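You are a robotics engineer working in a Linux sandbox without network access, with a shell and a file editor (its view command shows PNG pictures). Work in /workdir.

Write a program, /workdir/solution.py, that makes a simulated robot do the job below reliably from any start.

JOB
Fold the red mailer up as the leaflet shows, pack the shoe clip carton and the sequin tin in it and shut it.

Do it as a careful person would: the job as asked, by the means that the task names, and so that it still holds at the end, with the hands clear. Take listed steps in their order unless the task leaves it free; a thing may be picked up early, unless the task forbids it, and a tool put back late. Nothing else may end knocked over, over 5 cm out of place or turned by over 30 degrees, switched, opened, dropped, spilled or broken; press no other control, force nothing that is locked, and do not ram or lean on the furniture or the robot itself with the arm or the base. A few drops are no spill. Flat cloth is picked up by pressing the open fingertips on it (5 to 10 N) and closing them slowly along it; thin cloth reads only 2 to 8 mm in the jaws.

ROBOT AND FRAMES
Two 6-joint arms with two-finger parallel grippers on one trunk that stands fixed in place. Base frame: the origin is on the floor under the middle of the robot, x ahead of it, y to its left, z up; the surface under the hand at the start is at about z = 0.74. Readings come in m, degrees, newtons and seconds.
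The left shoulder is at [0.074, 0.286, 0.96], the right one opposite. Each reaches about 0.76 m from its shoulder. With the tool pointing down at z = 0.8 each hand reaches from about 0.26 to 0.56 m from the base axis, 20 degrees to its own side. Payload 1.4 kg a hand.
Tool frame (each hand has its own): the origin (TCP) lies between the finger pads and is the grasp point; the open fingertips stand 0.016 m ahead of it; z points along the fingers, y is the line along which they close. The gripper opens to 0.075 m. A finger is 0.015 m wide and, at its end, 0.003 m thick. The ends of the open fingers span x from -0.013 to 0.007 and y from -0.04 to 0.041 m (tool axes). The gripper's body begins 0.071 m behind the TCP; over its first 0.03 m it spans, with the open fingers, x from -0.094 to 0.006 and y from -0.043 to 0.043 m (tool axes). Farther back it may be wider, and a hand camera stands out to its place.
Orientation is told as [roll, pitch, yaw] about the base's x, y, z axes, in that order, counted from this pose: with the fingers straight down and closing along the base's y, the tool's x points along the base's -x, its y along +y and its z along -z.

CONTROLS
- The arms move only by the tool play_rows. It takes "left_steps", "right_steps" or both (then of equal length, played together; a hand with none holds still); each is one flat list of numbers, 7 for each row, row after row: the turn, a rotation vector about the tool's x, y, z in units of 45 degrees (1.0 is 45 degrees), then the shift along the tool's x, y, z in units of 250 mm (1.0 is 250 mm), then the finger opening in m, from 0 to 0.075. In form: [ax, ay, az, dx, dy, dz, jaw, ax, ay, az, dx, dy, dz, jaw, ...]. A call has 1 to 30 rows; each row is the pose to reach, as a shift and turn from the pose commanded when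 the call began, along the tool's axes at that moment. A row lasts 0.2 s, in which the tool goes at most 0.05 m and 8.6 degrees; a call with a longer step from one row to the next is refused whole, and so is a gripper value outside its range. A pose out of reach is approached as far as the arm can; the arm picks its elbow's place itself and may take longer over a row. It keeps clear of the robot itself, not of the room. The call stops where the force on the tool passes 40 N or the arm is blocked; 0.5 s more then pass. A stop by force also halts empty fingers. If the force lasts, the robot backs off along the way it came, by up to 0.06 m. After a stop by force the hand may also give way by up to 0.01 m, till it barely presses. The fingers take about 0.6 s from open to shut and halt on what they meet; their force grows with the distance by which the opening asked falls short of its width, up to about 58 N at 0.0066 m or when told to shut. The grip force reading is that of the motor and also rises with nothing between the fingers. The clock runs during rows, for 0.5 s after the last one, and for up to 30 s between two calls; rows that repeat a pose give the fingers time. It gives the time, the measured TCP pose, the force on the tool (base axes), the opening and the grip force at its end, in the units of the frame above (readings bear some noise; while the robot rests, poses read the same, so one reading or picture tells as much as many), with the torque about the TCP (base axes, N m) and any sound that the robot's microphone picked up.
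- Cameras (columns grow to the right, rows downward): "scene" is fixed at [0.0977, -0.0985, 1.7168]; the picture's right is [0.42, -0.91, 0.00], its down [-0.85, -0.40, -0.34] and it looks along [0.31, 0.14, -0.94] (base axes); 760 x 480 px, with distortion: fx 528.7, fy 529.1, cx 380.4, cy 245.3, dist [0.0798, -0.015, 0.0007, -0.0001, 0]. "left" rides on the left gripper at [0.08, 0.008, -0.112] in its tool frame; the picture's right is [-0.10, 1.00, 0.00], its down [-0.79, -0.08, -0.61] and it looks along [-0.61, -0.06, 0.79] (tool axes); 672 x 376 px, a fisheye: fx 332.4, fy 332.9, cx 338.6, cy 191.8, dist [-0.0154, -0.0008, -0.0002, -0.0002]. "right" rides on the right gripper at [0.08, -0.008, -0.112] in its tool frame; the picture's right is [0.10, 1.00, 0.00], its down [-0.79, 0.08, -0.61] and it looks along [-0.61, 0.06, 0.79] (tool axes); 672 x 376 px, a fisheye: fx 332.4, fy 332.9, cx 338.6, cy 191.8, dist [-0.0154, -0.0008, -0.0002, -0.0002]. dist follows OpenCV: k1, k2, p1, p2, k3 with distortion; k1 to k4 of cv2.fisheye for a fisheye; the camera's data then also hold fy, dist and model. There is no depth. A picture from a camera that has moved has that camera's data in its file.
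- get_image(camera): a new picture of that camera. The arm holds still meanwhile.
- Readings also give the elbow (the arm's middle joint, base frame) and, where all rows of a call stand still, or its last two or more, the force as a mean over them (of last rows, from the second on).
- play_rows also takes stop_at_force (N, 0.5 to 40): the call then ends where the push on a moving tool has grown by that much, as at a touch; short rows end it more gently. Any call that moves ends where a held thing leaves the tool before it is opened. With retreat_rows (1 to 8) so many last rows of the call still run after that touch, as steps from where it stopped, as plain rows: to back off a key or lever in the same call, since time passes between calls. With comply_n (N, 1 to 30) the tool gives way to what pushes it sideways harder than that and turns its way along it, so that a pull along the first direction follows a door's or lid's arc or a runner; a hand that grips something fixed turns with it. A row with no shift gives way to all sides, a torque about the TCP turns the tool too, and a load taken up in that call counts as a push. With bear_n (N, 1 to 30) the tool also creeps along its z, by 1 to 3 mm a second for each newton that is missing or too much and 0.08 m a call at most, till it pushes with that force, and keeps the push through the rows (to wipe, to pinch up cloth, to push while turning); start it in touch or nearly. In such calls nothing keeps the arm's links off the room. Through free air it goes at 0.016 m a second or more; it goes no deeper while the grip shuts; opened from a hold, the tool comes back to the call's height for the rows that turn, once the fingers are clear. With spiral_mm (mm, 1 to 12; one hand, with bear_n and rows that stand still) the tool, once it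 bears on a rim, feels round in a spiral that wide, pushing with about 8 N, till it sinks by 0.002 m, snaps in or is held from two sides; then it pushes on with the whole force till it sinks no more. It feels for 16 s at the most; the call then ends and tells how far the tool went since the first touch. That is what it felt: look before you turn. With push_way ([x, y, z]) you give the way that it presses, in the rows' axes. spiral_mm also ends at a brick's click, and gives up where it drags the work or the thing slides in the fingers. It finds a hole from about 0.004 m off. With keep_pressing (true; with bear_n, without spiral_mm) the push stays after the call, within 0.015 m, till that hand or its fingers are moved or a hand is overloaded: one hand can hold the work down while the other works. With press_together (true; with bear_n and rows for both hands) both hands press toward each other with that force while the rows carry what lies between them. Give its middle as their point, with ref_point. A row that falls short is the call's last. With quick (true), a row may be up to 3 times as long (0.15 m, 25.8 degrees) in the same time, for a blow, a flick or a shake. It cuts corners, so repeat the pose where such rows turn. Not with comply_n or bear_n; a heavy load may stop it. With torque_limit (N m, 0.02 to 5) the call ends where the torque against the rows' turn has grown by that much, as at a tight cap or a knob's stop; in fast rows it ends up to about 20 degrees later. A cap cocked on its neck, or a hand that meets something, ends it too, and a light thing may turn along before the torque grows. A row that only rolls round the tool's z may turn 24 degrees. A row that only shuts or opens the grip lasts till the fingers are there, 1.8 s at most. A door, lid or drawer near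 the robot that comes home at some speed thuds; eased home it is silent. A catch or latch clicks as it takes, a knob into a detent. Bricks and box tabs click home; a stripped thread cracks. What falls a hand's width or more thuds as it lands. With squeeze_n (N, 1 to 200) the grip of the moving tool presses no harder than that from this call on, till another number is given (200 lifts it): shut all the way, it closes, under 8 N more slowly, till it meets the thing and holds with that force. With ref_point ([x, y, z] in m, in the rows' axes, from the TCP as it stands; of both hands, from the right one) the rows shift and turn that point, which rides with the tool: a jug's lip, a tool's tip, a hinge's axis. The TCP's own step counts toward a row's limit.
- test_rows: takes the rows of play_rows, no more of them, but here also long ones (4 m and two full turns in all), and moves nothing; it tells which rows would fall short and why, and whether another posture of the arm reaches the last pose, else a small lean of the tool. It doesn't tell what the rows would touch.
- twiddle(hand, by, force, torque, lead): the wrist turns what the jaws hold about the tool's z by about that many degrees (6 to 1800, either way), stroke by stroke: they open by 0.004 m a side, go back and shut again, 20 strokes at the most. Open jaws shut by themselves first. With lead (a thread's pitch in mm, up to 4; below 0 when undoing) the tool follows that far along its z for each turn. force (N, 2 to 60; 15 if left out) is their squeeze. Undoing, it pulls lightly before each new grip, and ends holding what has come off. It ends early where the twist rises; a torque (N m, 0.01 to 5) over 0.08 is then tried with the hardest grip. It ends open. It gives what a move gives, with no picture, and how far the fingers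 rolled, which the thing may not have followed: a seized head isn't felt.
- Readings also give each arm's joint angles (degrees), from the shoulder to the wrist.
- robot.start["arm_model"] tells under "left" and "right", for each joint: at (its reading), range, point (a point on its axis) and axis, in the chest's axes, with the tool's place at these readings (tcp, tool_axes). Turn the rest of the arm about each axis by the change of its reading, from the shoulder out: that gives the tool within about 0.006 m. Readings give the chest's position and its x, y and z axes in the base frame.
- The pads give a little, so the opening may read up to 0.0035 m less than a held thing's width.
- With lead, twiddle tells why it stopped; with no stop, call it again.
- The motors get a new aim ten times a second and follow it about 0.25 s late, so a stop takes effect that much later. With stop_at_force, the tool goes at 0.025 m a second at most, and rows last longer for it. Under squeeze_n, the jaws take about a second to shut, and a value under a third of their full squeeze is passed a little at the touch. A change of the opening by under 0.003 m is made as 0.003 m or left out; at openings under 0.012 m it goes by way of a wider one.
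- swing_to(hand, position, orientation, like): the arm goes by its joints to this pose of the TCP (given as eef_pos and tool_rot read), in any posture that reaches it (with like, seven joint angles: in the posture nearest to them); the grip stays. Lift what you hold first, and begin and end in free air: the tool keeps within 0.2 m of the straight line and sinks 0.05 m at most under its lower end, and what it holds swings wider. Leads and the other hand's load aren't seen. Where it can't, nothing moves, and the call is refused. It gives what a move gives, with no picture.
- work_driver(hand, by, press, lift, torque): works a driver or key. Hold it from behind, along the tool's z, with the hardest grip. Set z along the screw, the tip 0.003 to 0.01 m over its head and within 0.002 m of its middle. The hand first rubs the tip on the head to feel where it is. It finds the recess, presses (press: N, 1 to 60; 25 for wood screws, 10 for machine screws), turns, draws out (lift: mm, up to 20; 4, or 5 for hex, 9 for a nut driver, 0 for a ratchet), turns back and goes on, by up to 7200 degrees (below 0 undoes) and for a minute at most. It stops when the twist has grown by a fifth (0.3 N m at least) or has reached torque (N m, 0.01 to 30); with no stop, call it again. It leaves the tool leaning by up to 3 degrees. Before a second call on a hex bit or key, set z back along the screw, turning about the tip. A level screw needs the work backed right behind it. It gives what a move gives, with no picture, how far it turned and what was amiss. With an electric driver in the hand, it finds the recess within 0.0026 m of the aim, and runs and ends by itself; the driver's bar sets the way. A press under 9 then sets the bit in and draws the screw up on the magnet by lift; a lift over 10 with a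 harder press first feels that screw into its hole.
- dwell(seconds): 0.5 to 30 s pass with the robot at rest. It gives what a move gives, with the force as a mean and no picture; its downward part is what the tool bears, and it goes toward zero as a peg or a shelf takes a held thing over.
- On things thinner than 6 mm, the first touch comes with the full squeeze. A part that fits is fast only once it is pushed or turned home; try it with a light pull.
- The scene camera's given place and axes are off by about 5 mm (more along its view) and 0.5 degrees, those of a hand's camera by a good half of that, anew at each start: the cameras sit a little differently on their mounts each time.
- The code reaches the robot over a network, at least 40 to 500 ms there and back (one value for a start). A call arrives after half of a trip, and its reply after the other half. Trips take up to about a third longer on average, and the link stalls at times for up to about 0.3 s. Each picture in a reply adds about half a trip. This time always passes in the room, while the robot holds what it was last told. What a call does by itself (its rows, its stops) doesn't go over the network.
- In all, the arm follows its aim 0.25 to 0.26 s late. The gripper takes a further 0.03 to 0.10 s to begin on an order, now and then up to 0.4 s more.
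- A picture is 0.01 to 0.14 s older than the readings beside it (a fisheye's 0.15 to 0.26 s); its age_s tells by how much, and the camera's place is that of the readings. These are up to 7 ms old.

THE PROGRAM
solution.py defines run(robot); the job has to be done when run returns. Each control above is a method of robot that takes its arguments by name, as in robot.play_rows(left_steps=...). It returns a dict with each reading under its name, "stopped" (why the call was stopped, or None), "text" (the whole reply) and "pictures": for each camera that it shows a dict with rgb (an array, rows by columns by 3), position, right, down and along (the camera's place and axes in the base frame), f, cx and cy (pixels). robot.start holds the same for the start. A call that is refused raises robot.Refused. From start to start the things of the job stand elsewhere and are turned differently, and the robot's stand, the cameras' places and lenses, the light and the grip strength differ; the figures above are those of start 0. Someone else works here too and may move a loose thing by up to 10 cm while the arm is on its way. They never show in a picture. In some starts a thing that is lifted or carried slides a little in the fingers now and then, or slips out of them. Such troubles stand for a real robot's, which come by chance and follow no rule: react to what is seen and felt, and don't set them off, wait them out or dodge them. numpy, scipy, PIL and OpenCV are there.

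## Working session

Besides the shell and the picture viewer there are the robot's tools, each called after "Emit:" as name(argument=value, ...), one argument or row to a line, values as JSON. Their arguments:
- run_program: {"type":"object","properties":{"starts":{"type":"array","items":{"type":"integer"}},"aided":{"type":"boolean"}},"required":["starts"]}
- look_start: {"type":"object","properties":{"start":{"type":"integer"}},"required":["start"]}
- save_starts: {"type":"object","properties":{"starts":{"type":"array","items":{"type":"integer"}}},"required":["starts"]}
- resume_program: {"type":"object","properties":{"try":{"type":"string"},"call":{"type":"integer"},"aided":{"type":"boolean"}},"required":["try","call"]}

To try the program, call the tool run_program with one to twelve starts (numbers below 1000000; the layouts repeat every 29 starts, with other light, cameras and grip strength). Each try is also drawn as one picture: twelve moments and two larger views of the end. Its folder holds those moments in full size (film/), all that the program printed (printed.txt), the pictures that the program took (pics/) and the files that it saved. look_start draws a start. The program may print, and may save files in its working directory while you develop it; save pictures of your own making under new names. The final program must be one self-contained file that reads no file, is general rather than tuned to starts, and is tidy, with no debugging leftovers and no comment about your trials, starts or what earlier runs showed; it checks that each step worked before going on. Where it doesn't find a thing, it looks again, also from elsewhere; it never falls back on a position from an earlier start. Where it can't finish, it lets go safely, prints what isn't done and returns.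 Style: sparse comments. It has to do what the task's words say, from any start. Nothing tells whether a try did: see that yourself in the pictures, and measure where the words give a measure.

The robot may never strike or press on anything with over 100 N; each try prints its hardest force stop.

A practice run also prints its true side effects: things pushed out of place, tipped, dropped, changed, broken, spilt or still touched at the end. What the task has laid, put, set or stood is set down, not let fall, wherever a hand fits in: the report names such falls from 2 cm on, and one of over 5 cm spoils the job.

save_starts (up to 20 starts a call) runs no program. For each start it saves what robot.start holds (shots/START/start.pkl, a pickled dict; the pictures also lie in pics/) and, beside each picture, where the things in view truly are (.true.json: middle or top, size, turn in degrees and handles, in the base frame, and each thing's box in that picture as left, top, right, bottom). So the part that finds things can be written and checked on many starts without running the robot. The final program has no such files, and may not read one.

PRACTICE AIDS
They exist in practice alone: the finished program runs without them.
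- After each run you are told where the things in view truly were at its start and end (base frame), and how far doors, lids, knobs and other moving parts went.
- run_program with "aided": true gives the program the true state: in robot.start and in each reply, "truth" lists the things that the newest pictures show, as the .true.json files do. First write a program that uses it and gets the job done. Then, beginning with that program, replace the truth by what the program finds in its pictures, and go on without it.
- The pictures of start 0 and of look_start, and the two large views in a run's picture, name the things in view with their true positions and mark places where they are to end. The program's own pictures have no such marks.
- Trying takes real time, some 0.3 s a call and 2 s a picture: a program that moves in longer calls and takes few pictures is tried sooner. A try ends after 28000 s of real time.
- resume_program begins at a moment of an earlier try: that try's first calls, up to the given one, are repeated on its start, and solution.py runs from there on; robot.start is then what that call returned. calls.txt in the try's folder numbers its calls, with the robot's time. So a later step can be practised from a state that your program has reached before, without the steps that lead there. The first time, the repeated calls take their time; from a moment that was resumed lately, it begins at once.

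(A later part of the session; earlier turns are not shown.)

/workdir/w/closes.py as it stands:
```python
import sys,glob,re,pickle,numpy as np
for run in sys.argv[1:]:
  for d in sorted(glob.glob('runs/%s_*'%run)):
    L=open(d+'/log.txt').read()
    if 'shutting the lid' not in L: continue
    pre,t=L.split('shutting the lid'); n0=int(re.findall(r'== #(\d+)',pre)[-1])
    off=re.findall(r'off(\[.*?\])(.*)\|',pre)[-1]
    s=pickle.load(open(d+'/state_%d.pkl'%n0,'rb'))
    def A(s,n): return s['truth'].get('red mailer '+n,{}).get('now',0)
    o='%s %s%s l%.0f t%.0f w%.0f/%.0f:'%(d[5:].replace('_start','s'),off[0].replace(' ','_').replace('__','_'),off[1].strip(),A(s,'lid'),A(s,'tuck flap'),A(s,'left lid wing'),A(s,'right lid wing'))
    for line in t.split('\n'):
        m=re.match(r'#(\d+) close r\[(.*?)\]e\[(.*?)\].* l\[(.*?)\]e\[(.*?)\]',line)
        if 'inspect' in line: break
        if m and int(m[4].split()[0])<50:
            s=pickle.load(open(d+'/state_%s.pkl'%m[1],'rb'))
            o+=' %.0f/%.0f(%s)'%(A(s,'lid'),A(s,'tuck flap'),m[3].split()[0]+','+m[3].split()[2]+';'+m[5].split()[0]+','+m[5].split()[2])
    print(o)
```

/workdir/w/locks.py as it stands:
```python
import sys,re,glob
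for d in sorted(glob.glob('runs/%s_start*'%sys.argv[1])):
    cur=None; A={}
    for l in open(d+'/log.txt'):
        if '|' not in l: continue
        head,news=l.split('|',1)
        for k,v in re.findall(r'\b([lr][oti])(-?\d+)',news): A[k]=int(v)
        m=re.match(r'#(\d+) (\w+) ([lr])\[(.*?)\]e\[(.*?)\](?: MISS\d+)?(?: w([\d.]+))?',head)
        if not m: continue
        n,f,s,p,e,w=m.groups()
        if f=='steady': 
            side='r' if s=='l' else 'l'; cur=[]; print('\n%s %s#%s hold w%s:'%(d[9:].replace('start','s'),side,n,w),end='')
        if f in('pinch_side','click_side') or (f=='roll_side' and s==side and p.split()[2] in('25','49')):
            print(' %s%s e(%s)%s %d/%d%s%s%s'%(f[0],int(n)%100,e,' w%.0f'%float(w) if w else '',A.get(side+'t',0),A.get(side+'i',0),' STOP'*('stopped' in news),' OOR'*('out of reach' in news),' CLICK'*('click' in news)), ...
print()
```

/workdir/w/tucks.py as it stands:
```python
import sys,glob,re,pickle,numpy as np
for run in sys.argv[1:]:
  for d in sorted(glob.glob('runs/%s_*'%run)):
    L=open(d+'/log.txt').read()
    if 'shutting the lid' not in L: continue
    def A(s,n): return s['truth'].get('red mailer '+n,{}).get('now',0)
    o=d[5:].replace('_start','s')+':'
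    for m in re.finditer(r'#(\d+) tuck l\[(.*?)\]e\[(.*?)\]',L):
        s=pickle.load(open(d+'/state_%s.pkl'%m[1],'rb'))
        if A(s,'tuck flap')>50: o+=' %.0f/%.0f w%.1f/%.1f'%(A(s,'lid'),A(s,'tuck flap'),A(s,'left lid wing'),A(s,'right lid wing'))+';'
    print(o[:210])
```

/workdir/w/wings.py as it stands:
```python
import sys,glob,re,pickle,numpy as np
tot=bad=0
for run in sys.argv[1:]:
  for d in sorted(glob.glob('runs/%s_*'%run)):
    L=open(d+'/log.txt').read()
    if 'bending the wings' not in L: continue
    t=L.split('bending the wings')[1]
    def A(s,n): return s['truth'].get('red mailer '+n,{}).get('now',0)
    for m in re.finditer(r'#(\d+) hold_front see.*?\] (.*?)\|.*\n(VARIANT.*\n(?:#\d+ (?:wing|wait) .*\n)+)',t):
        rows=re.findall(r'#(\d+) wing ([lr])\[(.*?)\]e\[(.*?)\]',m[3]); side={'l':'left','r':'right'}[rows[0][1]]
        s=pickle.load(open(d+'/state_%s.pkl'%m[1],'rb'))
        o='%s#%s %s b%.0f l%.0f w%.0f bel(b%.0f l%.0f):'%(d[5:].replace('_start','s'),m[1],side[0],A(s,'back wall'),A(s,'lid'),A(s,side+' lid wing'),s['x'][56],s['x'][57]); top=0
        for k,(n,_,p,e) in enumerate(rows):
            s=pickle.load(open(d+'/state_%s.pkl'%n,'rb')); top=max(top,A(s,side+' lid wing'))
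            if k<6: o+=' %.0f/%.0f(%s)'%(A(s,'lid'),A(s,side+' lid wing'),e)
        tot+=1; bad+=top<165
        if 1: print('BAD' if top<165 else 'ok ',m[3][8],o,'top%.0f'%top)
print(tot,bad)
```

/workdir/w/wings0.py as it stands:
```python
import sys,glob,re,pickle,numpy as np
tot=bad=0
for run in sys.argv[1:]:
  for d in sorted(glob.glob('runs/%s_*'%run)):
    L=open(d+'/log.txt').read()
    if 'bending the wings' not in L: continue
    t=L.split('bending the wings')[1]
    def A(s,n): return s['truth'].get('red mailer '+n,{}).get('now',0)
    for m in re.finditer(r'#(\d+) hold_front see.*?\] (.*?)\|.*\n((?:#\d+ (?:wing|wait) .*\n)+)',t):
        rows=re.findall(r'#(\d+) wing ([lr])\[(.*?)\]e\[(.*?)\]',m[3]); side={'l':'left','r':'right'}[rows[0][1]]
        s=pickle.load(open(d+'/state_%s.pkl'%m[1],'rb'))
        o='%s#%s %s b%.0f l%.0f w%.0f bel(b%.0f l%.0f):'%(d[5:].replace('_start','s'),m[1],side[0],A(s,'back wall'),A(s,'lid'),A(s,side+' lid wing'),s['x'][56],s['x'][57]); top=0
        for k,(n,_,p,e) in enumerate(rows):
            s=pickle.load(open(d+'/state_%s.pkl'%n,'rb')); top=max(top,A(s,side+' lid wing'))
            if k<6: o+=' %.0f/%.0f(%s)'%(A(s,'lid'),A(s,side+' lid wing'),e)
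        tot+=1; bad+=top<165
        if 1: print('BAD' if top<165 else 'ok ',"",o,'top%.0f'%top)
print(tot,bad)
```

```bash
cd /workdir && sed 's/(VARIANT\.\*\\n(?:/((?:/; s/m\[3\]\[8\]/""/' w/wings.py > w/wings0.py && python w/wings0.py 096 100 | cut -c1-190; python w/closes.py 103; python w/tucks.py 103; python w/locks.py 103
```

```text
BAD  096s10#601 l b89 l-1 w1 bel(b88 l0): 7/28(-9 -1 0) 8/36(3 2 2) 9/46(14 9 5) 10/71(22 15 8) 9/94(24 23 9) 3/106(26 29 14) top106
ok   096s10#631 l b91 l1 w60 bel(b89 l2): 0/103(-8 -9 4) -2/122(3 0 3) -4/142(3 2 3) -5/154(-1 7 -6) -8/172(2 1 2) -2/98(2 0 1) top172
ok   096s10#656 r b89 l-1 w0 bel(b89 l-1): 9/23(-8 -1 -1) 7/53(-1 -2 -1) 1/97(-2 -3 1) -3/128(1 -6 7) -5/149(4 -1 6) -6/160(-1 5 -5) top172
ok   096s11#599 l b89 l-1 w1 bel(b88 l0): 7/31(-10 -2 -2) 6/51(0 -2 0) 0/100(-5 -6 2) -3/130(2 -8 8) -6/154(7 -6 15) -6/167(5 2 4) top172
BAD  096s11#628 r b89 l-1 w0 bel(b88 l0): 8/22(-8 0 1) 10/22(7 -1 5) 11/42(13 8 5) 12/68(19 12 8) 9/92(22 17 10) 4/105(22 22 13) top105
ok   096s11#656 r b91 l1 w60 bel(b89 l3): 0/104(-7 -9 5) -2/123(3 -2 5) -5/144(5 0 5) -5/159(3 4 1) -8/172(3 1 3) -2/98(3 -1 1) top172
BAD  096s13#649 l b89 l-1 w1 bel(b89 l-1): 6/30(-11 -2 -2) 6/51(-2 -2 0) 8/61(12 4 6) 12/69(18 13 8) 9/94(23 20 8) 3/104(23 27 12) top104
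ok   096s13#678 l b91 l1 w59 bel(b90 l2): 1/99(-4 -9 6) -2/120(2 -4 5) -5/144(7 -3 10) -6/157(6 1 8) -7/172(5 0 6) -2/97(2 0 0) top172
BAD  096s13#704 r b89 l-1 w0 bel(b88 l-0): 8/24(-8 -1 -2) 8/42(1 -1 0) 9/60(13 4 8) 13/70(18 13 8) 10/93(23 18 12) 4/105(24 23 15) top106
ok   096s13#731 r b91 l1 w59 bel(b90 l2): 0/103(-7 -9 4) -2/124(3 -2 3) -5/151(7 -4 13) -6/164(5 2 4) -8/172(4 0 4) -2/98(2 -1 2) top172
BAD  096s14#584 l b90 l-0 w0 bel(b89 l1): 8/32(-12 -3 0) 7/50(-3 -2 0) 8/61(12 5 6) 12/68(18 13 5) 11/92(18 21 5) 4/104(21 28 9) top104
ok   096s14#613 l b91 l1 w59 bel(b90 l1): 1/99(-9 -10 5) -1/116(2 0 2) -3/137(4 3 1) -5/147(0 6 -5) -7/168(3 3 2) -2/96(2 1 0) top168
BAD  096s14#639 r b89 l-1 w0 bel(b89 l-1): 8/26(-9 -2 -1) 7/47(-1 -1 1) 7/64(12 4 5) 12/67(19 12 6) 11/91(21 18 8) 5/104(22 22 13) top104
ok   096s14#669 r b91 l1 w59 bel(b90 l2): 1/99(-8 -9 6) -2/118(4 0 1) -5/143(7 -2 8) -7/161(7 -1 10) -9/172(8 2 11) -2/99(2 0 1) top172
BAD  096s15#624 l b89 l-1 w2 bel(b89 l-1): 7/29(-11 -3 -1) 7/37(2 0 1) 10/43(14 5 6) 13/68(16 12 8) 10/94(23 20 9) 4/103(25 26 14) top104
ok   096s15#651 l b91 l1 w59 bel(b91 l1): 1/100(-8 -11 4) -2/121(2 -5 5) -5/144(7 -5 12) -6/151(3 4 2) -7/170(4 3 1) -2/98(1 1 0) top170
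BAD  096s15#679 r b89 l-1 w0 bel(b88 l-0): 9/20(-7 -1 -1) 12/22(5 0 5) 16/19(14 7 9) 14/8(26 10 19) 10/8(31 21 25) 4/8(36 28 30) top22
ok   096s15#706 r b90 l7 w7 bel(b89 l9): 15/26(-6 1 -1) 15/55(-2 -2 2) 15/75(10 5 5) 3/130(5 -7 9) 2/144(2 -1 3) 0/155(1 5 -3) top172
BAD  096s17#644 l b89 l-1 w0 bel(b87 l1): 7/30(-10 -1 -2) 6/50(0 -1 0) 8/60(14 6 5) 13/70(18 14 7) 9/92(24 19 10) 3/104(25 25 15) top104
ok   096s17#672 l b91 l1 w59 bel(b89 l3): 0/103(-8 -9 4) -2/124(3 -2 3) -5/148(6 -2 9) -6/160(2 4 -1) -8/172(2 3 1) -2/98(1 1 0) top172
BAD  096s17#697 r b89 l-1 w0 bel(b88 l-0): 8/28(-10 -1 -2) 7/46(0 0 0) 9/46(15 6 7) 10/72(21 13 8) 8/94(22 21 9) 1/105(26 27 13) top105
ok   096s17#724 r b91 l2 w59 bel(b90 l2): 0/104(-6 -10 5) -2/123(2 -3 4) -5/146(5 -1 8) -5/157(1 4 -2) -7/172(1 2 0) -2/98(2 -1 1) top172
BAD  096s6#573 l b89 l-1 w0 bel(b88 l0): 8/26(-10 -4 -1) 9/24(5 -1 4) 19/17(7 1 6) 21/12(15 9 8) 17/7(28 21 14) 11/5(31 30 21) top26
ok   096s6#601 l b91 l8 w4 bel(b89 l9): 16/36(-10 -4 -3) 13/69(-9 -4 -1) 8/101(-8 -7 1) 4/128(2 -6 8) 1/152(8 -4 13) -0/170(9 -1 13) top172
BAD  096s6#631 r b89 l-1 w0 bel(b88 l-1): 9/19(-7 -1 0) 12/24(5 -1 4) 18/20(12 3 9) 22/10(16 6 12) 17/9(23 15 17) 10/9(29 25 24) top24
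ok   096s6#660 r b90 l8 w7 bel(b89 l10): 16/28(-7 -1 -1) 16/56(-3 -4 2) 11/83(4 1 2) 5/118(-1 -3 3) 3/139(2 1 2) 2/149(-1 7 -5) top170
BAD  096s9#635 l b89 l-1 w1 bel(b88 l0): 7/28(-9 -2 -2) 7/44(-1 -2 1) 9/51(13 5 5) 14/66(15 12 6) 10/95(23 20 8) 7/103(23 27 12) top105
ok   096s9#662 l b91 l1 w60 bel(b90 l2): 1/100(-8 -9 3) -1/120(0 -2 2) -4/141(4 1 4) -5/152(0 7 -5) -8/172(4 2 4) -2/99(3 2 -1) top172
BAD  096s9#688 r b89 l-1 w0 bel(b89 l-1): 9/19(-7 -1 2) 12/18(7 -1 6) 18/16(12 6 7) 17/8(23 6 18) 12/6(29 16 24) 6/6(33 24 29) top19
ok   096s9#718 r b90 l7 w5 bel(b89 l8): 16/26(-6 0 0) 16/57(-1 -3 3) 8/99(-4 -5 1) 4/123(5 0 4) 2/143(3 1 4) 1/157(3 7 -4) top172
BAD  100s18#641 l b89 l-1 w0 bel(b88 l0): 6/29(-9 -1 -2) 6/50(0 -2 2) 8/66(12 4 6) 13/68(17 13 5) 11/94(21 21 6) 5/104(22 27 11) top106
ok   100s18#669 l b91 l1 w60 bel(b89 l3): -2/95(-10 -12 4) -3/121(4 -4 8) -5/143(6 -2 8) -6/156(5 2 7) -7/172(5 1 6) -2/98(1 2 -1) top172
BAD  100s18#697 r b89 l-1 w0 bel(b88 l-0): 8/19(-7 0 0) 11/18(7 -1 5) 17/20(11 5 8) 17/9(23 8 16) 12/8(30 18 22) 6/8(33 26 29) top20
ok   100s18#724 r b90 l6 w7 bel(b89 l8): 15/26(-6 -1 -1) 14/59(-4 -4 3) 7/94(0 -1 1) 4/125(1 -4 2) -0/149(5 -3 14) -1/167(7 2 6) top172
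ok   100s19#589 l b89 l-1 w0 bel(b89 l-1): 7/27(-9 -2 -1) 5/52(-2 -2 -1) 1/92(-2 -3 2) -3/125(2 -5 7) -6/145(3 -1 6) -6/151(-2 9 -9) top172
BAD  100s19#616 r b89 l-1 w0 bel(b89 l-1): -1/0(-2 1 -3) 8/22(-8 -2 -1) 12/21(6 -1 5) 19/19(10 5 7) 21/10(17 9 12) 16/8(29 20 19) top22
ok   100s19#645 r b91 l9 w7 bel(b90 l9): 16/28(-6 -1 -1) 16/59(-3 -4 3) 8/100(-5 -5 -1) 4/126(4 -2 6) 2/147(4 -1 6) 1/162(3 2 4) top172
BAD  100s20#601 l b90 l-1 w1 bel(b90 l-1): 7/28(-11 -2 0) 6/48(-1 -1 0) 8/47(14 7 5) 12/69(17 13 5) 9/93(21 21 6) 5/104(21 27 9) top105
ok   100s20#631 l b91 l1 w60 bel(b91 l0): 0/103(-7 -10 4) -2/124(2 -5 7) -5/144(5 -2 6) -6/159(4 1 5) -8/172(4 4 3) -2/98(1 1 -2) top172
BAD  100s20#657 r b89 l-1 w0 bel(b88 l-0): 8/23(-10 -1 0) 8/27(5 1 2) 9/44(12 7 5) 11/70(19 13 6) 10/94(22 21 6) 4/105(22 27 10) top106
ok   100s20#686 r b91 l1 w60 bel(b90 l2): 1/102(-7 -9 4) -2/122(4 -1 5) -4/140(2 2 2) -5/155(1 6 -6) -7/172(1 2 -1) -2/98(-1 0 -2) top172
BAD  100s22#602 l b89 l-1 w1 bel(b88 l-1): 6/29(-11 -2 -1) 8/32(4 -1 4) 15/30(11 5 7) 11/69(20 13 8) 7/92(24 18 13) 2/102(25 23 16) top104
ok   100s22#629 l b91 l1 w58 bel(b89 l2): 0/102(-8 -10 5) -2/122(2 -3 5) -5/140(5 2 4) -5/149(0 8 -7) -8/172(4 1 7) -2/98(1 -1 1) top172
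BAD  100s22#657 r b89 l-1 w0 bel(b88 l-1): 7/24(-8 -2 -2) 8/39(1 -1 3) 10/45(13 5 7) 14/67(17 12 8) 10/93(22 21 9) 3/103(27 28 15) top105
ok   100s22#684 r b91 l1 w59 bel(b90 l2): 1/59(1 2 0) 0/103(-6 -9 4) -2/126(3 -4 7) -5/147(5 -3 9) -5/160(3 3 1) -7/172(2 2 0) top172
BAD  100s23#578 l b89 l-1 w1 bel(b89 l-0): 6/30(-11 -2 -1) 7/34(4 -1 3) 9/44(13 6 6) 12/67(16 12 7) 9/91(21 19 9) 2/102(25 26 15) top103
BAD  100s23#605 l b91 l1 w58 bel(b90 l2): 1/99(-7 -10 7) -2/116(4 0 5) -3/137(3 3 1) -5/146(-1 7 -8) -6/163(-1 6 -5) -2/93(1 1 0) top163
BAD  100s23#630 r b89 l-1 w0 bel(b89 l-2): 8/29(-12 -2 -1) 8/33(5 0 1) 14/35(13 4 7) 15/67(17 13 6) 12/94(22 20 9) 5/106(25 27 15) top106
ok   100s23#658 r b91 l3 w60 bel(b90 l3): 2/104(-9 -10 4) -1/125(3 -2 6) -2/144(3 1 3) -3/160(1 4 -2) -7/172(2 2 1) -2/98(1 0 0) top172
BAD  100s24#601 l b89 l-1 w2 bel(b89 l-1): 8/26(-10 -3 0) 9/30(4 0 3) 14/37(12 5 6) 14/69(18 12 6) 9/92(23 19 10) 3/103(24 25 14) top104
ok   100s24#628 l b91 l1 w59 bel(b90 l1): 0/104(-8 -10 4) -2/125(4 -3 8) -4/143(3 0 4) -5/148(-2 9 -10) -6/172(0 4 -3) -2/97(-3 1 -3) top172
BAD  100s24#656 r b89 l-1 w0 bel(b89 l-1): 8/26(-10 -2 0) 9/30(7 -2 3) 15/35(12 6 6) 17/66(15 13 6) 11/95(26 20 11) 7/103(26 27 16) top105
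ok   100s24#683 r b91 l5 w59 bel(b89 l7): 4/104(-8 -10 3) 2/126(3 -4 7) -1/148(5 -1 8) -1/159(1 4 0) -6/172(3 4 1) -1/98(3 1 -1) top172
BAD  100s25#607 l b89 l-1 w1 bel(b89 l-1): 7/30(-10 -1 -1) 6/49(0 -3 3) 8/62(12 5 5) 13/68(17 14 5) 10/92(21 22 6) 3/104(24 29 12) top104
ok   100s25#637 l b91 l1 w59 bel(b90 l2): 1/99(-8 -9 5) -2/121(6 -1 5) -4/140(3 1 4) -5/149(0 7 -6) -6/170(1 4 -1) -2/96(2 2 0) top170
BAD  100s25#663 r b89 l-1 w0 bel(b88 l-0): 8/26(-9 0 -2) 10/28(6 0 4) 14/37(13 6 7) 11/72(22 14 10) 7/94(26 20 14) 2/104(27 26 17) top105
ok   100s25#691 r b91 l1 w60 bel(b90 l3): 0/106(-9 -11 4) -2/126(2 -4 7) -5/148(5 0 6) -5/159(1 5 -1) -8/172(1 2 -2) -2/98(3 0 3) top172
ok   100s27#573 l b90 l-1 w2 bel(b89 l-0): 7/28(-9 -3 0) 7/49(-1 -3 0) 7/70(8 3 5) -2/122(-2 -6 2) -5/141(1 -1 5) -6/150(-1 8 -8) top172
BAD  100s27#603 r b89 l-1 w0 bel(b89 l-2): 8/28(-10 -2 0) 9/30(6 0 4) 16/33(13 6 6) 17/67(16 13 5) 12/93(22 20 10) 6/104(25 27 16) top105
ok   100s27#633 r b91 l5 w59 bel(b90 l5): 4/106(-7 -12 4) 1/127(2 -6 8) -1/148(5 -2 9) -1/162(2 2 1) -4/172(3 0 5) -0/98(3 0 3) top172
BAD  100s28#611 l b89 l-1 w2 bel(b88 l-0): 8/27(-10 -2 -1) 7/46(0 -1 0) 9/62(12 5 7) 13/70(20 13 9) 12/94(23 22 10) 3/105(27 29 15) top105
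ok   100s28#640 l b91 l1 w60 bel(b90 l2): 1/101(-7 -10 6) -2/120(3 -2 4) -4/141(4 0 2) -6/158(6 2 6) -9/172(7 2 6) -2/98(3 1 0) top172
BAD  100s28#667 r b89 l-1 w0 bel(b89 l-1): 9/17(-6 -2 0) 13/15(6 -2 7) 24/13(6 -2 8) 24/11(13 7 10) 18/5(24 16 16) 12/4(30 25 25) top17
ok   100s28#697 r b90 l10 w3 bel(b90 l10): 18/29(-7 0 -3) 18/56(-1 -3 3) 9/101(-6 -6 0) 5/129(3 -6 8) 2/151(6 -2 10) 1/167(5 0 5) top172
64 31
103s29 [_5.9_5.2_-0.5]rt-5 ri+15 l-3 t57 w103/103:
103s30 [_3.4_3.8_-0.3]li+14 rt-6 ri+16 l-6 t58 w103/103:
103s31 [-5.5_4.7_-0.2]li+10 rt-6 ri+15 l-6 t60 w103/103:
103s32 [-1.8_-4.8_0._]rt-6 ri+17 l-5 t59 w103/103:
103s34 [-5.__0.7_0.3]rt-7 ri+18 l-4 t58 w103/103:
103s36 [_1.5_-3.8_-0.1]lt+5 li+6 ri+13 l-7 t59 w103/103:
103s37 [3._6.2_0.2]rt-6 ri+16 l-4 t58 w103/103:
103s41 [-5.1_3.9_0.1]li+10 ri+9 l-8 t60 w103/103:
103s45 [-1.1_1._-0.8]lt-6 ri+13 l-1 t56 w103/103:
103s55 [-3.1_4.3_-0.5]ri+13 l-4 t58 w103/103:
103s29: -10/66 w103.2/103.3; -23/94 w103.2/103.3; -34/116 w103.2/103.3; -7/70 w103.2/103.3; 6/56 w103.2/103.3; -2/57 w103.2/103.2;
103s30: -10/66 w103.2/103.3; -25/94 w103.2/103.3; -36/116 w103.2/103.3; -10/71 w103.2/103.2; 3/57 w103.2/103.2; -6/58 w103.2/103.2;
103s31: -12/68 w103.2/103.2; -27/96 w103.2/103.2; -36/116 w103.2/103.2; -9/72 w103.2/103.2; 2/58 w103.2/103.2; -6/60 w103.2/103.2;
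103s32: -11/68 w103.2/103.3; -27/96 w103.2/103.3; -34/116 w103.2/103.3; -9/72 w103.2/103.3; 3/58 w103.2/103.3; -5/59 w103.2/103.2;
103s34: -10/67 w103.2/103.2; -23/93 w103.2/103.2; -35/116 w103.2/103.2; -8/71 w103.2/103.2; 4/57 w103.2/103.2; -4/58 w103.2/103.2;
103s36: -14/72 w103.2/103.2; -30/99 w103.2/103.2; -35/116 w103.2/103.2; -9/71 w103.2/103.2; 2/59 w103.2/103.2; -7/59 w103.2/103.2;
103s37: -10/68 w103.2/103.3; -22/92 w103.2/103.3; -35/116 w103.2/103.3; -8/70 w103.2/103.3; 5/57 w103.2/103.3; -4/58 w103.1/103.3;
103s41: -10/65 w103.2/103.3; -24/93 w103.2/103.3; -35/116 w103.2/103.3; -10/71 w103.2/103.3; 1/59 w103.2/103.2; -8/60 w103.2/103.2;
103s45: -8/64 w103.2/103.3; -20/90 w103.2/103.3; -33/116 w103.2/103.3; -7/69 w103.2/103.2; 7/54 w103.2/103.2; -0/56 w103.2/103.2;
103s55: -9/65 w103.2/103.3; -22/92 w103.2/103.3; -33/116 w103.2/103.3; -8/70 w103.2/103.3; 4/57 w103.2/103.3; -4/58 w103.2/103.3;

s29 l#338 hold w2.4: r48 e(-3 -2 -5) 70/53; r51 e(-5 -4 -4) 76/95; p52 e(-3 -4 0) 74/95; p53 e(-3 -1 0) 69/111; p57 e(-4 -1 0) w10 73/107; p58 e(-3 -2 0) w12 75/105; p59 e(-2 -5 0) w14 75/105; p60 e(-2 -5 0) w17 78/103; p62 e(-1 -7 -1) w23 78/103; p63 e(2 0 8) 74/105; p64 e(2 -3 2) 74/105; c86 e(0 -2 2) 74/105; c87 e(0 -2 2) 77/102; c88 e(0 -2 2) 80/99 CLICK; c89 e(-1 -2 1) 83/96; c91 e(4 -1 1) 87/92;
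s29 r#448 hold w8.9: r58 e(-3 3 -8) 86/43; r61 e(-3 -1 0) w21 92/69; p62 e(-4 -1 4) 86/78; p63 e(-1 0 -1) 69/111 STOP; p68 e(-3 3 5) w10 76/104; p69 e(-1 -1 4) w12 80/100 CLICK; p70 e(-1 -2 4) w15 84/96; p71 e(-1 5 5) 84/96; p72 e(0 -2 0) 84/96; c93 e(1 0 3) 86/94; c94 e(1 0 3) 90/89; c95 e(0 0 3) 93/86;
s30 l#334 hold w2.3: r44 e(-2 -3 -3) 70/54; r47 e(-3 -8 -4) 76/96; p48 e(-1 -7 0) 73/96; p49 e(-1 -5 0) 70/110; p53 e(-1 -5 0) w9 75/106; p54 e(-1 -6 0) w11 79/102; p55 e(-1 -6 0) w14 80/100 CLICK; p56 e(1 -8 -1) w17 82/98; p57 e(0 3 5) 79/100; c79 e(0 -2 0) 87/92; c80 e(-2 -1 -1) 90/89; p53 e(-4 -2 5) w20 90/89; p54 e(-4 -1 5) w18 90/89; p55 e(-4 4 6) 90/89; p56 e(-4 2 5) w9 90/89; p59 e(-6 1 5) w10 90/89 CLICK; p60 e(-5 0 4) w12 90/89; c82 e(0 -3 -1) 90/89; c83 e(-1 -3 -1) 90/89;
s31 l#361 hold w2.2: r71 e(-2 -2 -4) 68/57; r74 e(-3 -3 -2) w10 68/111; p75 e(-2 -5 -1) 68/101; p76 e(-2 -2 -2) 68/112; p80 e(-2 -3 0) w9 71/110; p81 e(0 -4 0) w11 72/108; p82 e(1 -7 0) w13 74/106; p83 e(2 -11 -1) w16 77/103; p84 e(2 -11 -1) w19 77/103; p85 e(2 -11 -1) w22 79/101; p86 e(4 1 10) 74/105; p87 e(1 -1 0) 74/105; c7 e(-1 -1 2) 78/102; c8 e(-1 -2 2) 80/99 CLICK; c9 e(-1 -2 3) 85/94; c11 e(5 -2 4) 88/92; p81 e(-4 -2 6) 88/92; p82 e(-3 2 6) 88/92; p83 e(-3 2 6) w9 88/92; p86 e(-3 1 6) w10 88/92; p87 e(-3 1 6) w12 88/92 CLICK; p88 e(-3 0 6) w15 88/92; c9 e(2 -2 1) 88/92; c10 e(2 -3 1) 88/92; c11 e(1 -2 1) 88/92;
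s32 l#354 hold w2.2: r64 e(-1 -2 -1) 67/53; r67 e(-5 -6 -4) 77/94; p68 e(-2 -5 -1) 75/94; p69 e(-2 -2 -1) 68/112; p73 e(-3 -3 -1) w10 72/108; p74 e(-2 -4 -1) w12 75/105; p75 e(-2 -4 -1) w14 77/103; p76 e(-2 -4 -1) w17 79/101; p77 e(-1 -10 -2) w19 79/101 CLICK; p78 e(-1 -10 -2) w22 79/101; p79 e(0 0 7) 79/101; p80 e(-1 -1 0) 79/101; c1 e(-1 -2 0) 84/96; c2 e(-1 -3 0) 87/92; c3 e(-2 -3 0) 90/90;
s32 r#470 hold w9.0: r80 e(-3 2 -7) 92/32; r83 e(-2 -1 1) w21 92/70; p84 e(-2 -1 5) 87/76; p85 e(-1 0 -1) 70/111 STOP; p90 e(-2 2 5) w10 76/104; p91 e(-1 0 5) w12 82/98 CLICK; p92 e(-1 -1 5) w14 90/90; c19 e(0 -1 1) 93/87; c20 e(-1 0 0) 95/84;
s33 l#372 hold w2.3: r82 e(-3 -2 -4) 67/58; r85 e(-4 -9 -1) 84/82; p86 e(-3 -8 3) 84/82; p87 e(-2 -5 3) 70/110; p91 e(-2 -6 3) w10 76/104; p92 e(-1 -6 3) w11 81/100 CLICK; p93 e(0 -7 3) w14 85/96; p94 e(2 2 5) 85/96; p95 e(3 -2 0) 85/96; c15 e(0 -1 -1) 88/92; p90 e(-4 -4 5) 88/92; p91 e(-3 -1 5) 88/92; p95 e(-4 -2 5) w10 88/92; p96 e(-4 -3 5) w12 88/92 CLICK; p97 e(-2 -6 5) w14 88/92; p98 e(0 3 7) 88/92; p99 e(1 -1 1) 88/92; c22 e(0 -2 1) 88/92;
s34 l#383 hold w2.2: r93 e(-4 -4 -3) 70/51; r96 e(-5 -5 -4) 74/97; p97 e(-2 -4 0) 74/95; p98 e(-1 0 -1) 68/112; p2 e(-2 -2 0) w9 71/109; p3 e(-1 -3 -1) w12 73/107; p4 e(0 -5 -1) w14 75/105; p6 e(0 -5 -1) w20 78/103; p8 e(1 4 6) 74/105; p9 e(2 -1 0) 74/105; c31 e(1 -1 2) 76/103; c32 e(1 -2 1) 80/99 CLICK; c33 e(-1 -1 0) 83/96; c35 e(4 -2 4) 86/93;
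s34 r#493 hold w8.9: r3 e(-4 3 -7) 91/35; r6 e(-5 -1 -1) w21 89/74; p7 e(-5 0 2) 83/82; p8 e(1 1 -1) 78/102 STOP; p13 e(-3 3 1) w10 81/100 CLICK; p14 e(-3 2 0) w12 83/97; c36 e(1 -1 2) 83/97; c38 e(0 -2 1) 85/94; c39 e(0 -3 0) 93/86; c40 e(0 -2 0) 95/84;
s36 l#406 hold wNone: r16 e(-2 -2 -3) 69/54; r19 e(-4 -8 -4) 79/90; p20 e(-2 -5 0) 77/94; p21 e(-2 -3 0) 68/112; p25 e(-3 -4 0) w10 73/107; p26 e(-2 -4 0) w12 78/102; p27 e(-2 -4 0) w14 81/100 CLICK; p29 e(-2 5 4) 81/100; c52 e(-1 -1 1) 88/92; c53 e(-1 -1 1) 90/89; p28 e(-5 -3 3) 90/89; p29 e(-4 2 3) 90/89; p33 e(-4 1 3) w10 90/89 CLICK; p34 e(-3 -1 3) w12 90/89; p35 e(0 6 3) 90/89; c60 e(0 -3 1) 90/89; c61 e(-1 -3 1) 90/89; c62 e(-2 -2 0) 90/89;
s37 l#369 hold w2.2: r79 e(-2 0 -3) 68/52; r82 e(-4 -5 -2) 82/86; p83 e(-3 -4 2) 82/86; p84 e(-2 -2 2) 68/112; p88 e(-2 -3 2) w9 73/107; p89 e(-2 -4 2) w12 79/102; p90 e(-2 -4 2) w14 80/102 CLICK; p91 e(-2 -5 2) w16 80/99; p92 e(1 3 5) 80/99; p93 e(2 -1 0) 80/99; c14 e(-2 -2 -2) 87/92;
s37 r#475 hold w9.0: r85 e(-3 2 -6) 89/36; r88 e(-4 -4 0) w21 94/68; p89 e(-4 -3 4) 88/76; p90 e(1 1 -1) 68/112 STOP; p95 e(-4 0 4) w10 74/106; p96 e(-4 -1 3) w12 81/100 CLICK; p97 e(-5 -1 3) w15 83/97; c20 e(1 -3 1) 83/96; c21 e(1 -4 0) 95/84;
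s41 l#357 hold wNone:
s41 l#359 hold w2.2: r69 e(-1 -1 -4) 69/54; r72 e(-3 -4 -5) 76/95; p73 e(-2 -4 -2) 76/95; p74 e(-2 -1 -2) 69/111; p78 e(-3 0 -1) w10 74/107; p79 e(0 -2 -1) w12 77/103; p80 e(1 -7 -1) w13 79/101; p81 e(1 -8 -1) w16 79/101 CLICK; p82 e(2 -11 -2) w19 82/98; p83 e(1 3 7) 78/101; p84 e(1 0 1) 78/101; c7 e(-2 0 1) 88/92; p81 e(-4 -2 5) w20 88/92; p82 e(1 1 -1) 88/92 STOP; p87 e(-2 1 6) w10 88/92; p88 e(-2 1 6) w12 88/92 CLICK; p89 e(-1 0 5) w14 88/92; c18 e(1 -2 1) 88/92;
s45 l#324 hold w2.2: r34 e(-3 -1 -3) 69/55; r37 e(-4 -7 0) 79/90; p39 e(-3 -4 3) 69/111; p43 e(-4 -6 2) w9 74/107; p44 e(-3 -7 2) w11 78/102; p45 e(-3 -7 2) w13 80/100 CLICK; p46 e(-3 -8 2) w16 83/98; p47 e(1 4 7) 80/98; c68 e(-1 -1 -1) 87/92;
s45 r#448 hold w8.8: r58 e(-4 3 -6) 80/45; r61 e(-4 -4 0) w21 94/67; p62 e(-4 -3 4) w20 90/73; p63 e(1 1 -1) 70/110 STOP; p68 e(-1 -3 1) w10 76/104; p69 e(-1 -4 1) w11 81/99 CLICK; p70 e(0 -4 1) w14 90/90; p71 e(2 4 4) 90/90; p72 e(1 -1 -1) 90/90; c90 e(-2 0 1) 90/90;
s50 l#364 hold w2.2: r74 e(-4 -5 -3) 67/52; r77 e(-5 -4 -2) w10 68/112; p78 e(0 1 -1) 71/105 STOP; p79 e(-2 -1 -2) 71/111; p84 e(-3 -2 -2) w10 74/106; p85 e(-3 -3 -2) w12 79/101; p86 e(-2 -6 -2) w14 79/101 CLICK; p87 e(-2 -6 -3) w17 82/99; p88 e(1 1 5) 79/100; p89 e(-1 -1 -2) 79/100; c12 e(1 -2 1) 81/98; c13 e(0 -4 0) 90/90; c14 e(0 -3 -1) 95/84;
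s50 r#473 hold w8.8: r83 e(-4 2 -8) 90/35; r86 e(-4 -3 -4) w23 94/68; p87 e(-5 -2 0) 82/84; p88 e(-5 2 0) 69/111; p92 e(-4 2 1) w10 76/105; p93 e(-1 -4 1) w11 80/100 CLICK; p94 e(1 -7 1) w14 88/93; p95 e(2 5 3) 88/93; p96 e(3 -1 2) 88/93;
s55 l#338 hold wNone: r48 e(-1 -1 -3) 67/55; r51 e(-2 -6 -1) 75/97; p52 e(-2 -6 2) 71/99; p53 e(-2 -4 1) 69/111; p57 e(-3 -5 2) w10 73/107; p58 e(-2 -7 2) w11 77/103; p59 e(-1 -7 1) w14 80/101 CLICK; p61 e(0 4 6) 80/101; p62 e(0 1 0) 80/101; c82 e(1 -1 -2) 87/92;
s55 r#481 hold w8.8: r91 e(-5 2 -6) 79/48; r94 e(-6 -6 0) w20 94/66; p95 e(-5 -5 4) 91/72; p96 e(1 1 -1) 67/113 STOP; p97 e(-1 -2 3) w9 71/109; p1 e(-3 -2 2) w10 76/104; p2 e(-2 -3 2) w12 82/98 CLICK; p3 e(-2 -4 2) w14 90/91; p5 e(2 -2 0) 90/91;
```

```bash
cd /workdir && for s in 29 30 31 32 33 34 36 37 41 45 50 55; do echo "=== $s"; grep -E "DEMAND|WRONG|NOFIT|FAILED|stopped" runs/103_start$s/log.txt | cut -c1-200; done
```

```text
=== 29
#463 pinch_side r[-21 86 25]e[-1 0 -1] | ro90 rt69 ri111 stopped in row 5 (right hand): the held thing left the tool; the commanded pose is now the measured one
=== 30
=== 31
=== 32
#485 pinch_side r[-19 86 27]e[-1 0 -1] | rt70 ri111 stopped in row 6 (right hand): the held thing left the tool; the commanded pose is now the measured one
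=== 33
#33 set_down r[-260 218 25]e[0 1 1] w28.4 |  stopped in row 1 (right hand): the held thing left the tool; the commanded pose is now the measured one
#110 prise l[-82 39 3]e[0 2 -4] |  stopped in row 5 (left hand): the force on the tool passed its limit at 40 N (the readings are from after the stop); the commanded
#110 DEMAND prise: a move was cut short n row 5 (left hand): the force on the tool passed its limit at 40 N (the readings are from after the stop); the commanded pose is now the measured one
#124 prise l[-80 39 2]e[0 2 -4] w61.2 |  stopped in row 2 (left hand): the force on the tool passed its limit at 40 N (the readings are from after the stop); the commanded
#124 DEMAND prise: a move was cut short n row 2 (left hand): the force on the tool passed its limit at 40 N (the readings are from after the stop); the commanded pose is now the measured one
#764 DEMAND repeat: it did not work in 5 tries 
FAILED it did not work in 5 tries
=== 34
#508 pinch_side r[-18 86 22]e[1 1 -1] | rt78 ri102 box[437 48 -2 0] stopped in row 5 (right hand): the held thing left the tool; the commanded pose is now the measured one
=== 36
#35 DEMAND take: the carton is not between the fingers 
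=== 37
#97 prise l[-81 39 3]e[1 2 -4] |  stopped in row 5 (left hand): the force on the tool passed its limit at 40 N (the readings are from after the stop); the commanded
#97 DEMAND prise: a move was cut short n row 5 (left hand): the force on the tool passed its limit at 40 N (the readings are from after the stop); the commanded pose is now the measured one
#136 DEMAND lift_front: the card does not follow the right hand 
#490 pinch_side r[-21 83 25]e[1 1 -1] | rt68 ri112 box[426 51 -3 0] stopped in row 6 (right hand): the held thing left the tool; the commanded pose is now the measured one
=== 41
#482 pinch_side r[-20 85 27]e[1 1 -1] | rt69 ri111 box[440 45 -2 0] stopped in row 5 (right hand): the held thing left the tool; the commanded pose is now the measured one
#661 DEMAND tuck: a place is out of the left arm's reach 
#679 DEMAND tuck: a place is out of the left arm's reach 
=== 45
#463 pinch_side r[-16 81 24]e[1 1 -1] | rt70 ri110 box[433 55 -4 0] stopped in row 5 (right hand): the held thing left the tool; the commanded pose is now the measured one
=== 50
#378 pinch_side l[-25 79 20]e[0 1 -1] | lt71 li105 box[445 -4 3 0] stopped in row 1 (left hand): the held thing left the tool; the commanded pose is now the measured one
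#737 DEMAND repeat: it did not work in 5 tries 
FAILED it did not work in 5 tries
=== 55
#469 DEMAND raise_side: a move was cut short bow: [0.2159, -0.2461, 1.1809]
#496 pinch_side r[-18 81 25]e[1 1 -1] | rt67 ri113 box[435 45 0 0] stopped in row 5 (right hand): the held thing left the tool; the commanded pose is now the measured one
```

```bash
cd /workdir && awk '/^#65[0-9] /,/== #.*shutting/' runs/103_start41/log.txt | cut -c1-200 | head -50; echo; awk '/== #.*raising the front/,/== #.*turning/' runs/103_start37/log.txt | cut -c1-170 | head -70; echo; grep -E "^#4(6[0-9]|7[0-9]|8[0-9]) " runs/103_start55/log.txt | cut -c1-250
```

```text
#656 wait |  box[424 -3 0 0] 
#658 carry r[-52 38 47]e[-1 -1 1] w2.7 |  box[444 -2 0 0] 
#661 hold_front see0.98 t0  off[-4.3  2.3  0.2] li+11 lw-4 ri+8 rw-4 |  
#661 DEMAND tuck: a place is out of the left arm's reach 
Backing off: a place is out of the left arm's reach.
#669 inspect see0.94 t2  off[-4.2  3.5  0.3] li+10 lw-4 ri+8 |  
#679 hold_front see0.97 t0  off[-4.   2.6 -0.1] li+11 ri+8 rw-4 |  
#679 DEMAND tuck: a place is out of the left arm's reach 
Backing off: a place is out of the left arm's reach.
#687 inspect see0.95 t2  off[-4.7  3.5  0.2] li+10 lw-4 ri+10 |  
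#696 carry r[-52 38 47]e[-1 0 -1] w2.7 |  box[446 -3 0 0] 
#699 hold_front see0.98 t0  off[-4.7  3.7  0.7] li+10 ri+10 rw-4 |  
#703 tuck l[57 9 184]e[1 1 -3] | tu2 
#705 tuck l[52 9 183]e[3 2 -3] | tu21 
#706 tuck l[53 9 178]e[2 2 -3] | ba87 lid-4 tu43 
#707 tuck l[66 9 170]e[2 3 0] | ba86 lid-10 tu65 
#708 tuck l[87 9 154]e[2 1 1] | lid-24 tu93 
#709 tuck l[106 9 132]e[1 0 7] w2.4 | ba84 lid-35 tu116 
#711 tuck l[50 9 170]e[1 0 -3] | ba90 lid-10 tu71 
#712 tuck l[26 9 171]e[2 0 -2] | lid1 tu59 
#713 tuck l[36 109 185]e[4 1 3] | lid-8 
#715 carry r[-52 38 47]e[0 -1 1] w2.7 |  box[418 -2 25 0] 
#722 inspect see0.89 t1  off[-5.1  3.9  0.1] li+10 ri+9 |  
== #722 t1469 shutting the lid

== #90 t163 raising the front and back walls
#93 prise see0.87 t0  off[1.7 4.1 0.1]  |  
#97 prise l[-81 39 3]e[1 2 -4] |  stopped in row 5 (left hand): the force on the tool passed its limit at 40 N (the readings are from after the stop); the commanded
#97 DEMAND prise: a move was cut short n row 5 (left hand): the force on the tool passed its limit at 40 N (the readings are from after the stop); the commanded pose is n
Backing off: a move was cut short.
#105 inspect see0.96 t1  off[2.9 4.4 0.1]  |  
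#108 prise see0.86 t0  off[2.2 4.6 0.1]  |  
#114 prise l[-81 40 6]e[-3 0 -1] w55.4 | fr9 
#115 prise l[-80 40 10]e[-3 0 -1] w55.4 | fr16 
#116 prise l[-75 40 19]e[-1 1 -1] w55.1 | fr37 
#118 prise l[-67 40 52]e[1 -2 -2] | fr16 
#123 inspect see0.97 t1  off[2.8 3.9 0.1]  |  
#128 lift_front see0.77 t1  off[-0.5  3.9 -0.1]  |  
#131 lift_front r[-79 45 27]e[-2 1 -1] | fr21 
#132 lift_front r[-72 45 38]e[1 1 0] | fr37 
#133 lift_front r[-60 45 51]e[9 0 4] | fr64 
#134 lift_front r[-44 47 57]e[1 -1 1] | fr73 
#135 lift_front r[-33 52 57]e[7 -4 7] | fr97 
#136 lift_front r[-26 54 56]e[37 4 27] | fr58 
#136 DEMAND lift_front: the card does not follow the right hand 
Backing off: the card does not follow the right hand.
#137 draw_back r[-6 90 117]e[3 1 0] | fr54 
#145 inspect see0.95 t1  off[2.5 4.3 0.6]  |  
#148 prise see0.92 t0  off[1.2 4.2 0.3]  |  
#151 prise l[170 99 5]e[-4 4 -2] |  box[392 0 20 0] 
#152 prise l[170 102 9]e[-4 1 -2] | lw10 
#153 prise l[170 101 12]e[-4 0 -2] | lw17 
#154 prise l[170 97 20]e[-4 -2 -2] | lw38 
#156 prise l[162 90 50]e[2 -1 0] | lw17 
#161 inspect see0.95 t1  off[ 2.5  4.7 -0.2]  |  
#169 lift_back l[169 79 38]e[-1 1 0] | lw19 
#170 lift_back l[152 61 63]e[6 3 2] | ba14 lid6 lw23 
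#171 lift_back l[119 46 88]e[7 3 0] | ba33 
#172 lift_back l[87 51 102]e[0 -1 1] | ba55 lw19 
#173 lift_back l[52 57 108]e[-2 0 -1] | ba78 lid1 tu-2 
#175 lift_back l[105 138 116]e[4 -1 1] | ba38 
#181 inspect see0.94 t2  off[ 2.2  4.3 -0.1]  |  
#185 drag see0.92 t1  off[ 2.1  4.1 -0.1]  |  
#187 drag l[40 115 3]e[-13 7 -2] r[3 118 3]e[2 -2 3] |  box[398 3 18 0] 
#188 drag l[79 109 3]e[-3 6 -1] r[6 116 3]e[3 1 2] | ba36 box[412 7 14 0] 
#190 drag l[79 109 3]e[9 -1 0] r[6 116 3]e[3 1 2] |  
#196 inspect see0.93 t1  off[ 4.2  4.2 -0.6]  |  
#200 drag see0.93 t0  off[ 4.4  3.8 -0.6]  |  
#202 drag l[39 116 3]e[-14 5 -1] r[-3 116 3]e[2 0 2] |  box[418 9 10 0] 
#203 drag l[39 116 3]e[-8 4 -1] r[-3 116 3]e[2 0 2] |  box[420 9 9 0] 
#204 drag l[39 116 3]e[-2 4 -1] r[-3 116 3]e[2 0 2] |  box[422 10 8 0] 
#210 inspect see0.94 t1  off[ 4.6  3.7 -0.5]  |  
#215 bend r[-69 111 24]e[5 1 2] w2.2 | rfe14 
#218 bend r[-48 111 29]e[-4 3 -2] w2.2 | fr101 rfe-3 
#219 bend r[-33 108 25]e[-2 0 8] w2.2 | fr142 lfe-9 rfe-22 box[429 13 6 5] 
#220 wait | fr145 lfe-20 box[429 13 5 3] 
#221 bend r[-52 111 29]e[2 2 -4] w2.2 | fr90 lfe-7 rfe2 ro2 box[429 11 5 2] 
#222 release r[-51 147 56]e[3 1 -1] | fr84 rfe-4 box[430 11 5 0] 
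#227 inspect see0.91 t2  off[ 4.6  3.7 -0. ]  |  
#231 wait |  box[433 10 5 0] 
#233 carry r[-56 38 47]e[2 -1 1] w2.9 |  box[422 -4 10 1] 
#240 inspect see0.90 t1  off[ 4.   4.4 -0.7]  |  
#246 bend l[76 111 16]e[-5 -3 7] w2.2 | ba33 lbe23 box[421 -6 11 3] 
#248 bend l[69 109 25]e[0 0 -2] w2.2 |  box[419 -6 10 1] 
#249 bend l[48 111 29]e[-3 2 -5] w2.2 | ba100 lid-2 lbe-2 lw4 box[415 -5 9 0] 
#250 bend l[35 109 25]e[-4 2 -4] w2.2 | ba141 lbe-18 lw-10 
#252 bend l[54 111 29]e[-4 3 -4] w2.2 | ba82 lbe3 lw1 
#253 release l[56 147 56]e[0 1 -2] | ba79 lbe-3 box[415 -7 11 0] 
#254 park l[13 268 135]e[-2 1 -2] | ro0 
#258 inspect see0.93 t2  off[ 4.9  3.9 -0.4]  |  
== #258 t533 turning the ears in

#465 raise_side r[-18 169 68]e[1 -2 -2] | ro13 rt6 ri30 
#466 raise_side r[-18 140 98]e[0 -2 4] | rbe82 ro37 rt8 ri33 
#467 raise_side r[-18 100 117]e[-5 -2 2] | rbe86 ro61 
#469 raise_side r[-19 65 119]e[0 0 0] | rbe88 ro80 right hand out of reach, approached as far as the arm can: row 6 (row 6: the arm would meet the other arm; short by 0.009 m and 1.
#469 DEMAND raise_side: a move was cut short bow: [0.2159, -0.2461, 1.1809]
#470 draw_back r[-19 101 154]e[2 0 -1] | rbe83 rt1 ri22 
#474 park r[-42 310 135]e[0 1 0] w30.6 | ro40 
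#478 inspect see0.97 t1  off[-2.5  2.7 -0.7] lt-6 li+6 |  
#481 steady l[25 85 40]e[-1 0 0] w8.8 | li94 box[433 44 1 0] 
#485 roll_side r[-13 146 70]e[-2 -3 1] | rbe86 ro59 
#486 roll_side r[-12 126 76]e[0 -1 0] | ro69 ri23 
#487 roll_side r[-12 98 77]e[-2 -1 -1] | rbe89 ro85 rt4 ri25 
#488 roll_side r[-12 78 74]e[-2 3 -3] | rfe90 ro90 rt14 ri42 
#489 roll_side r[-13 73 68]e[-2 3 -3] | rt31 ri48 
```

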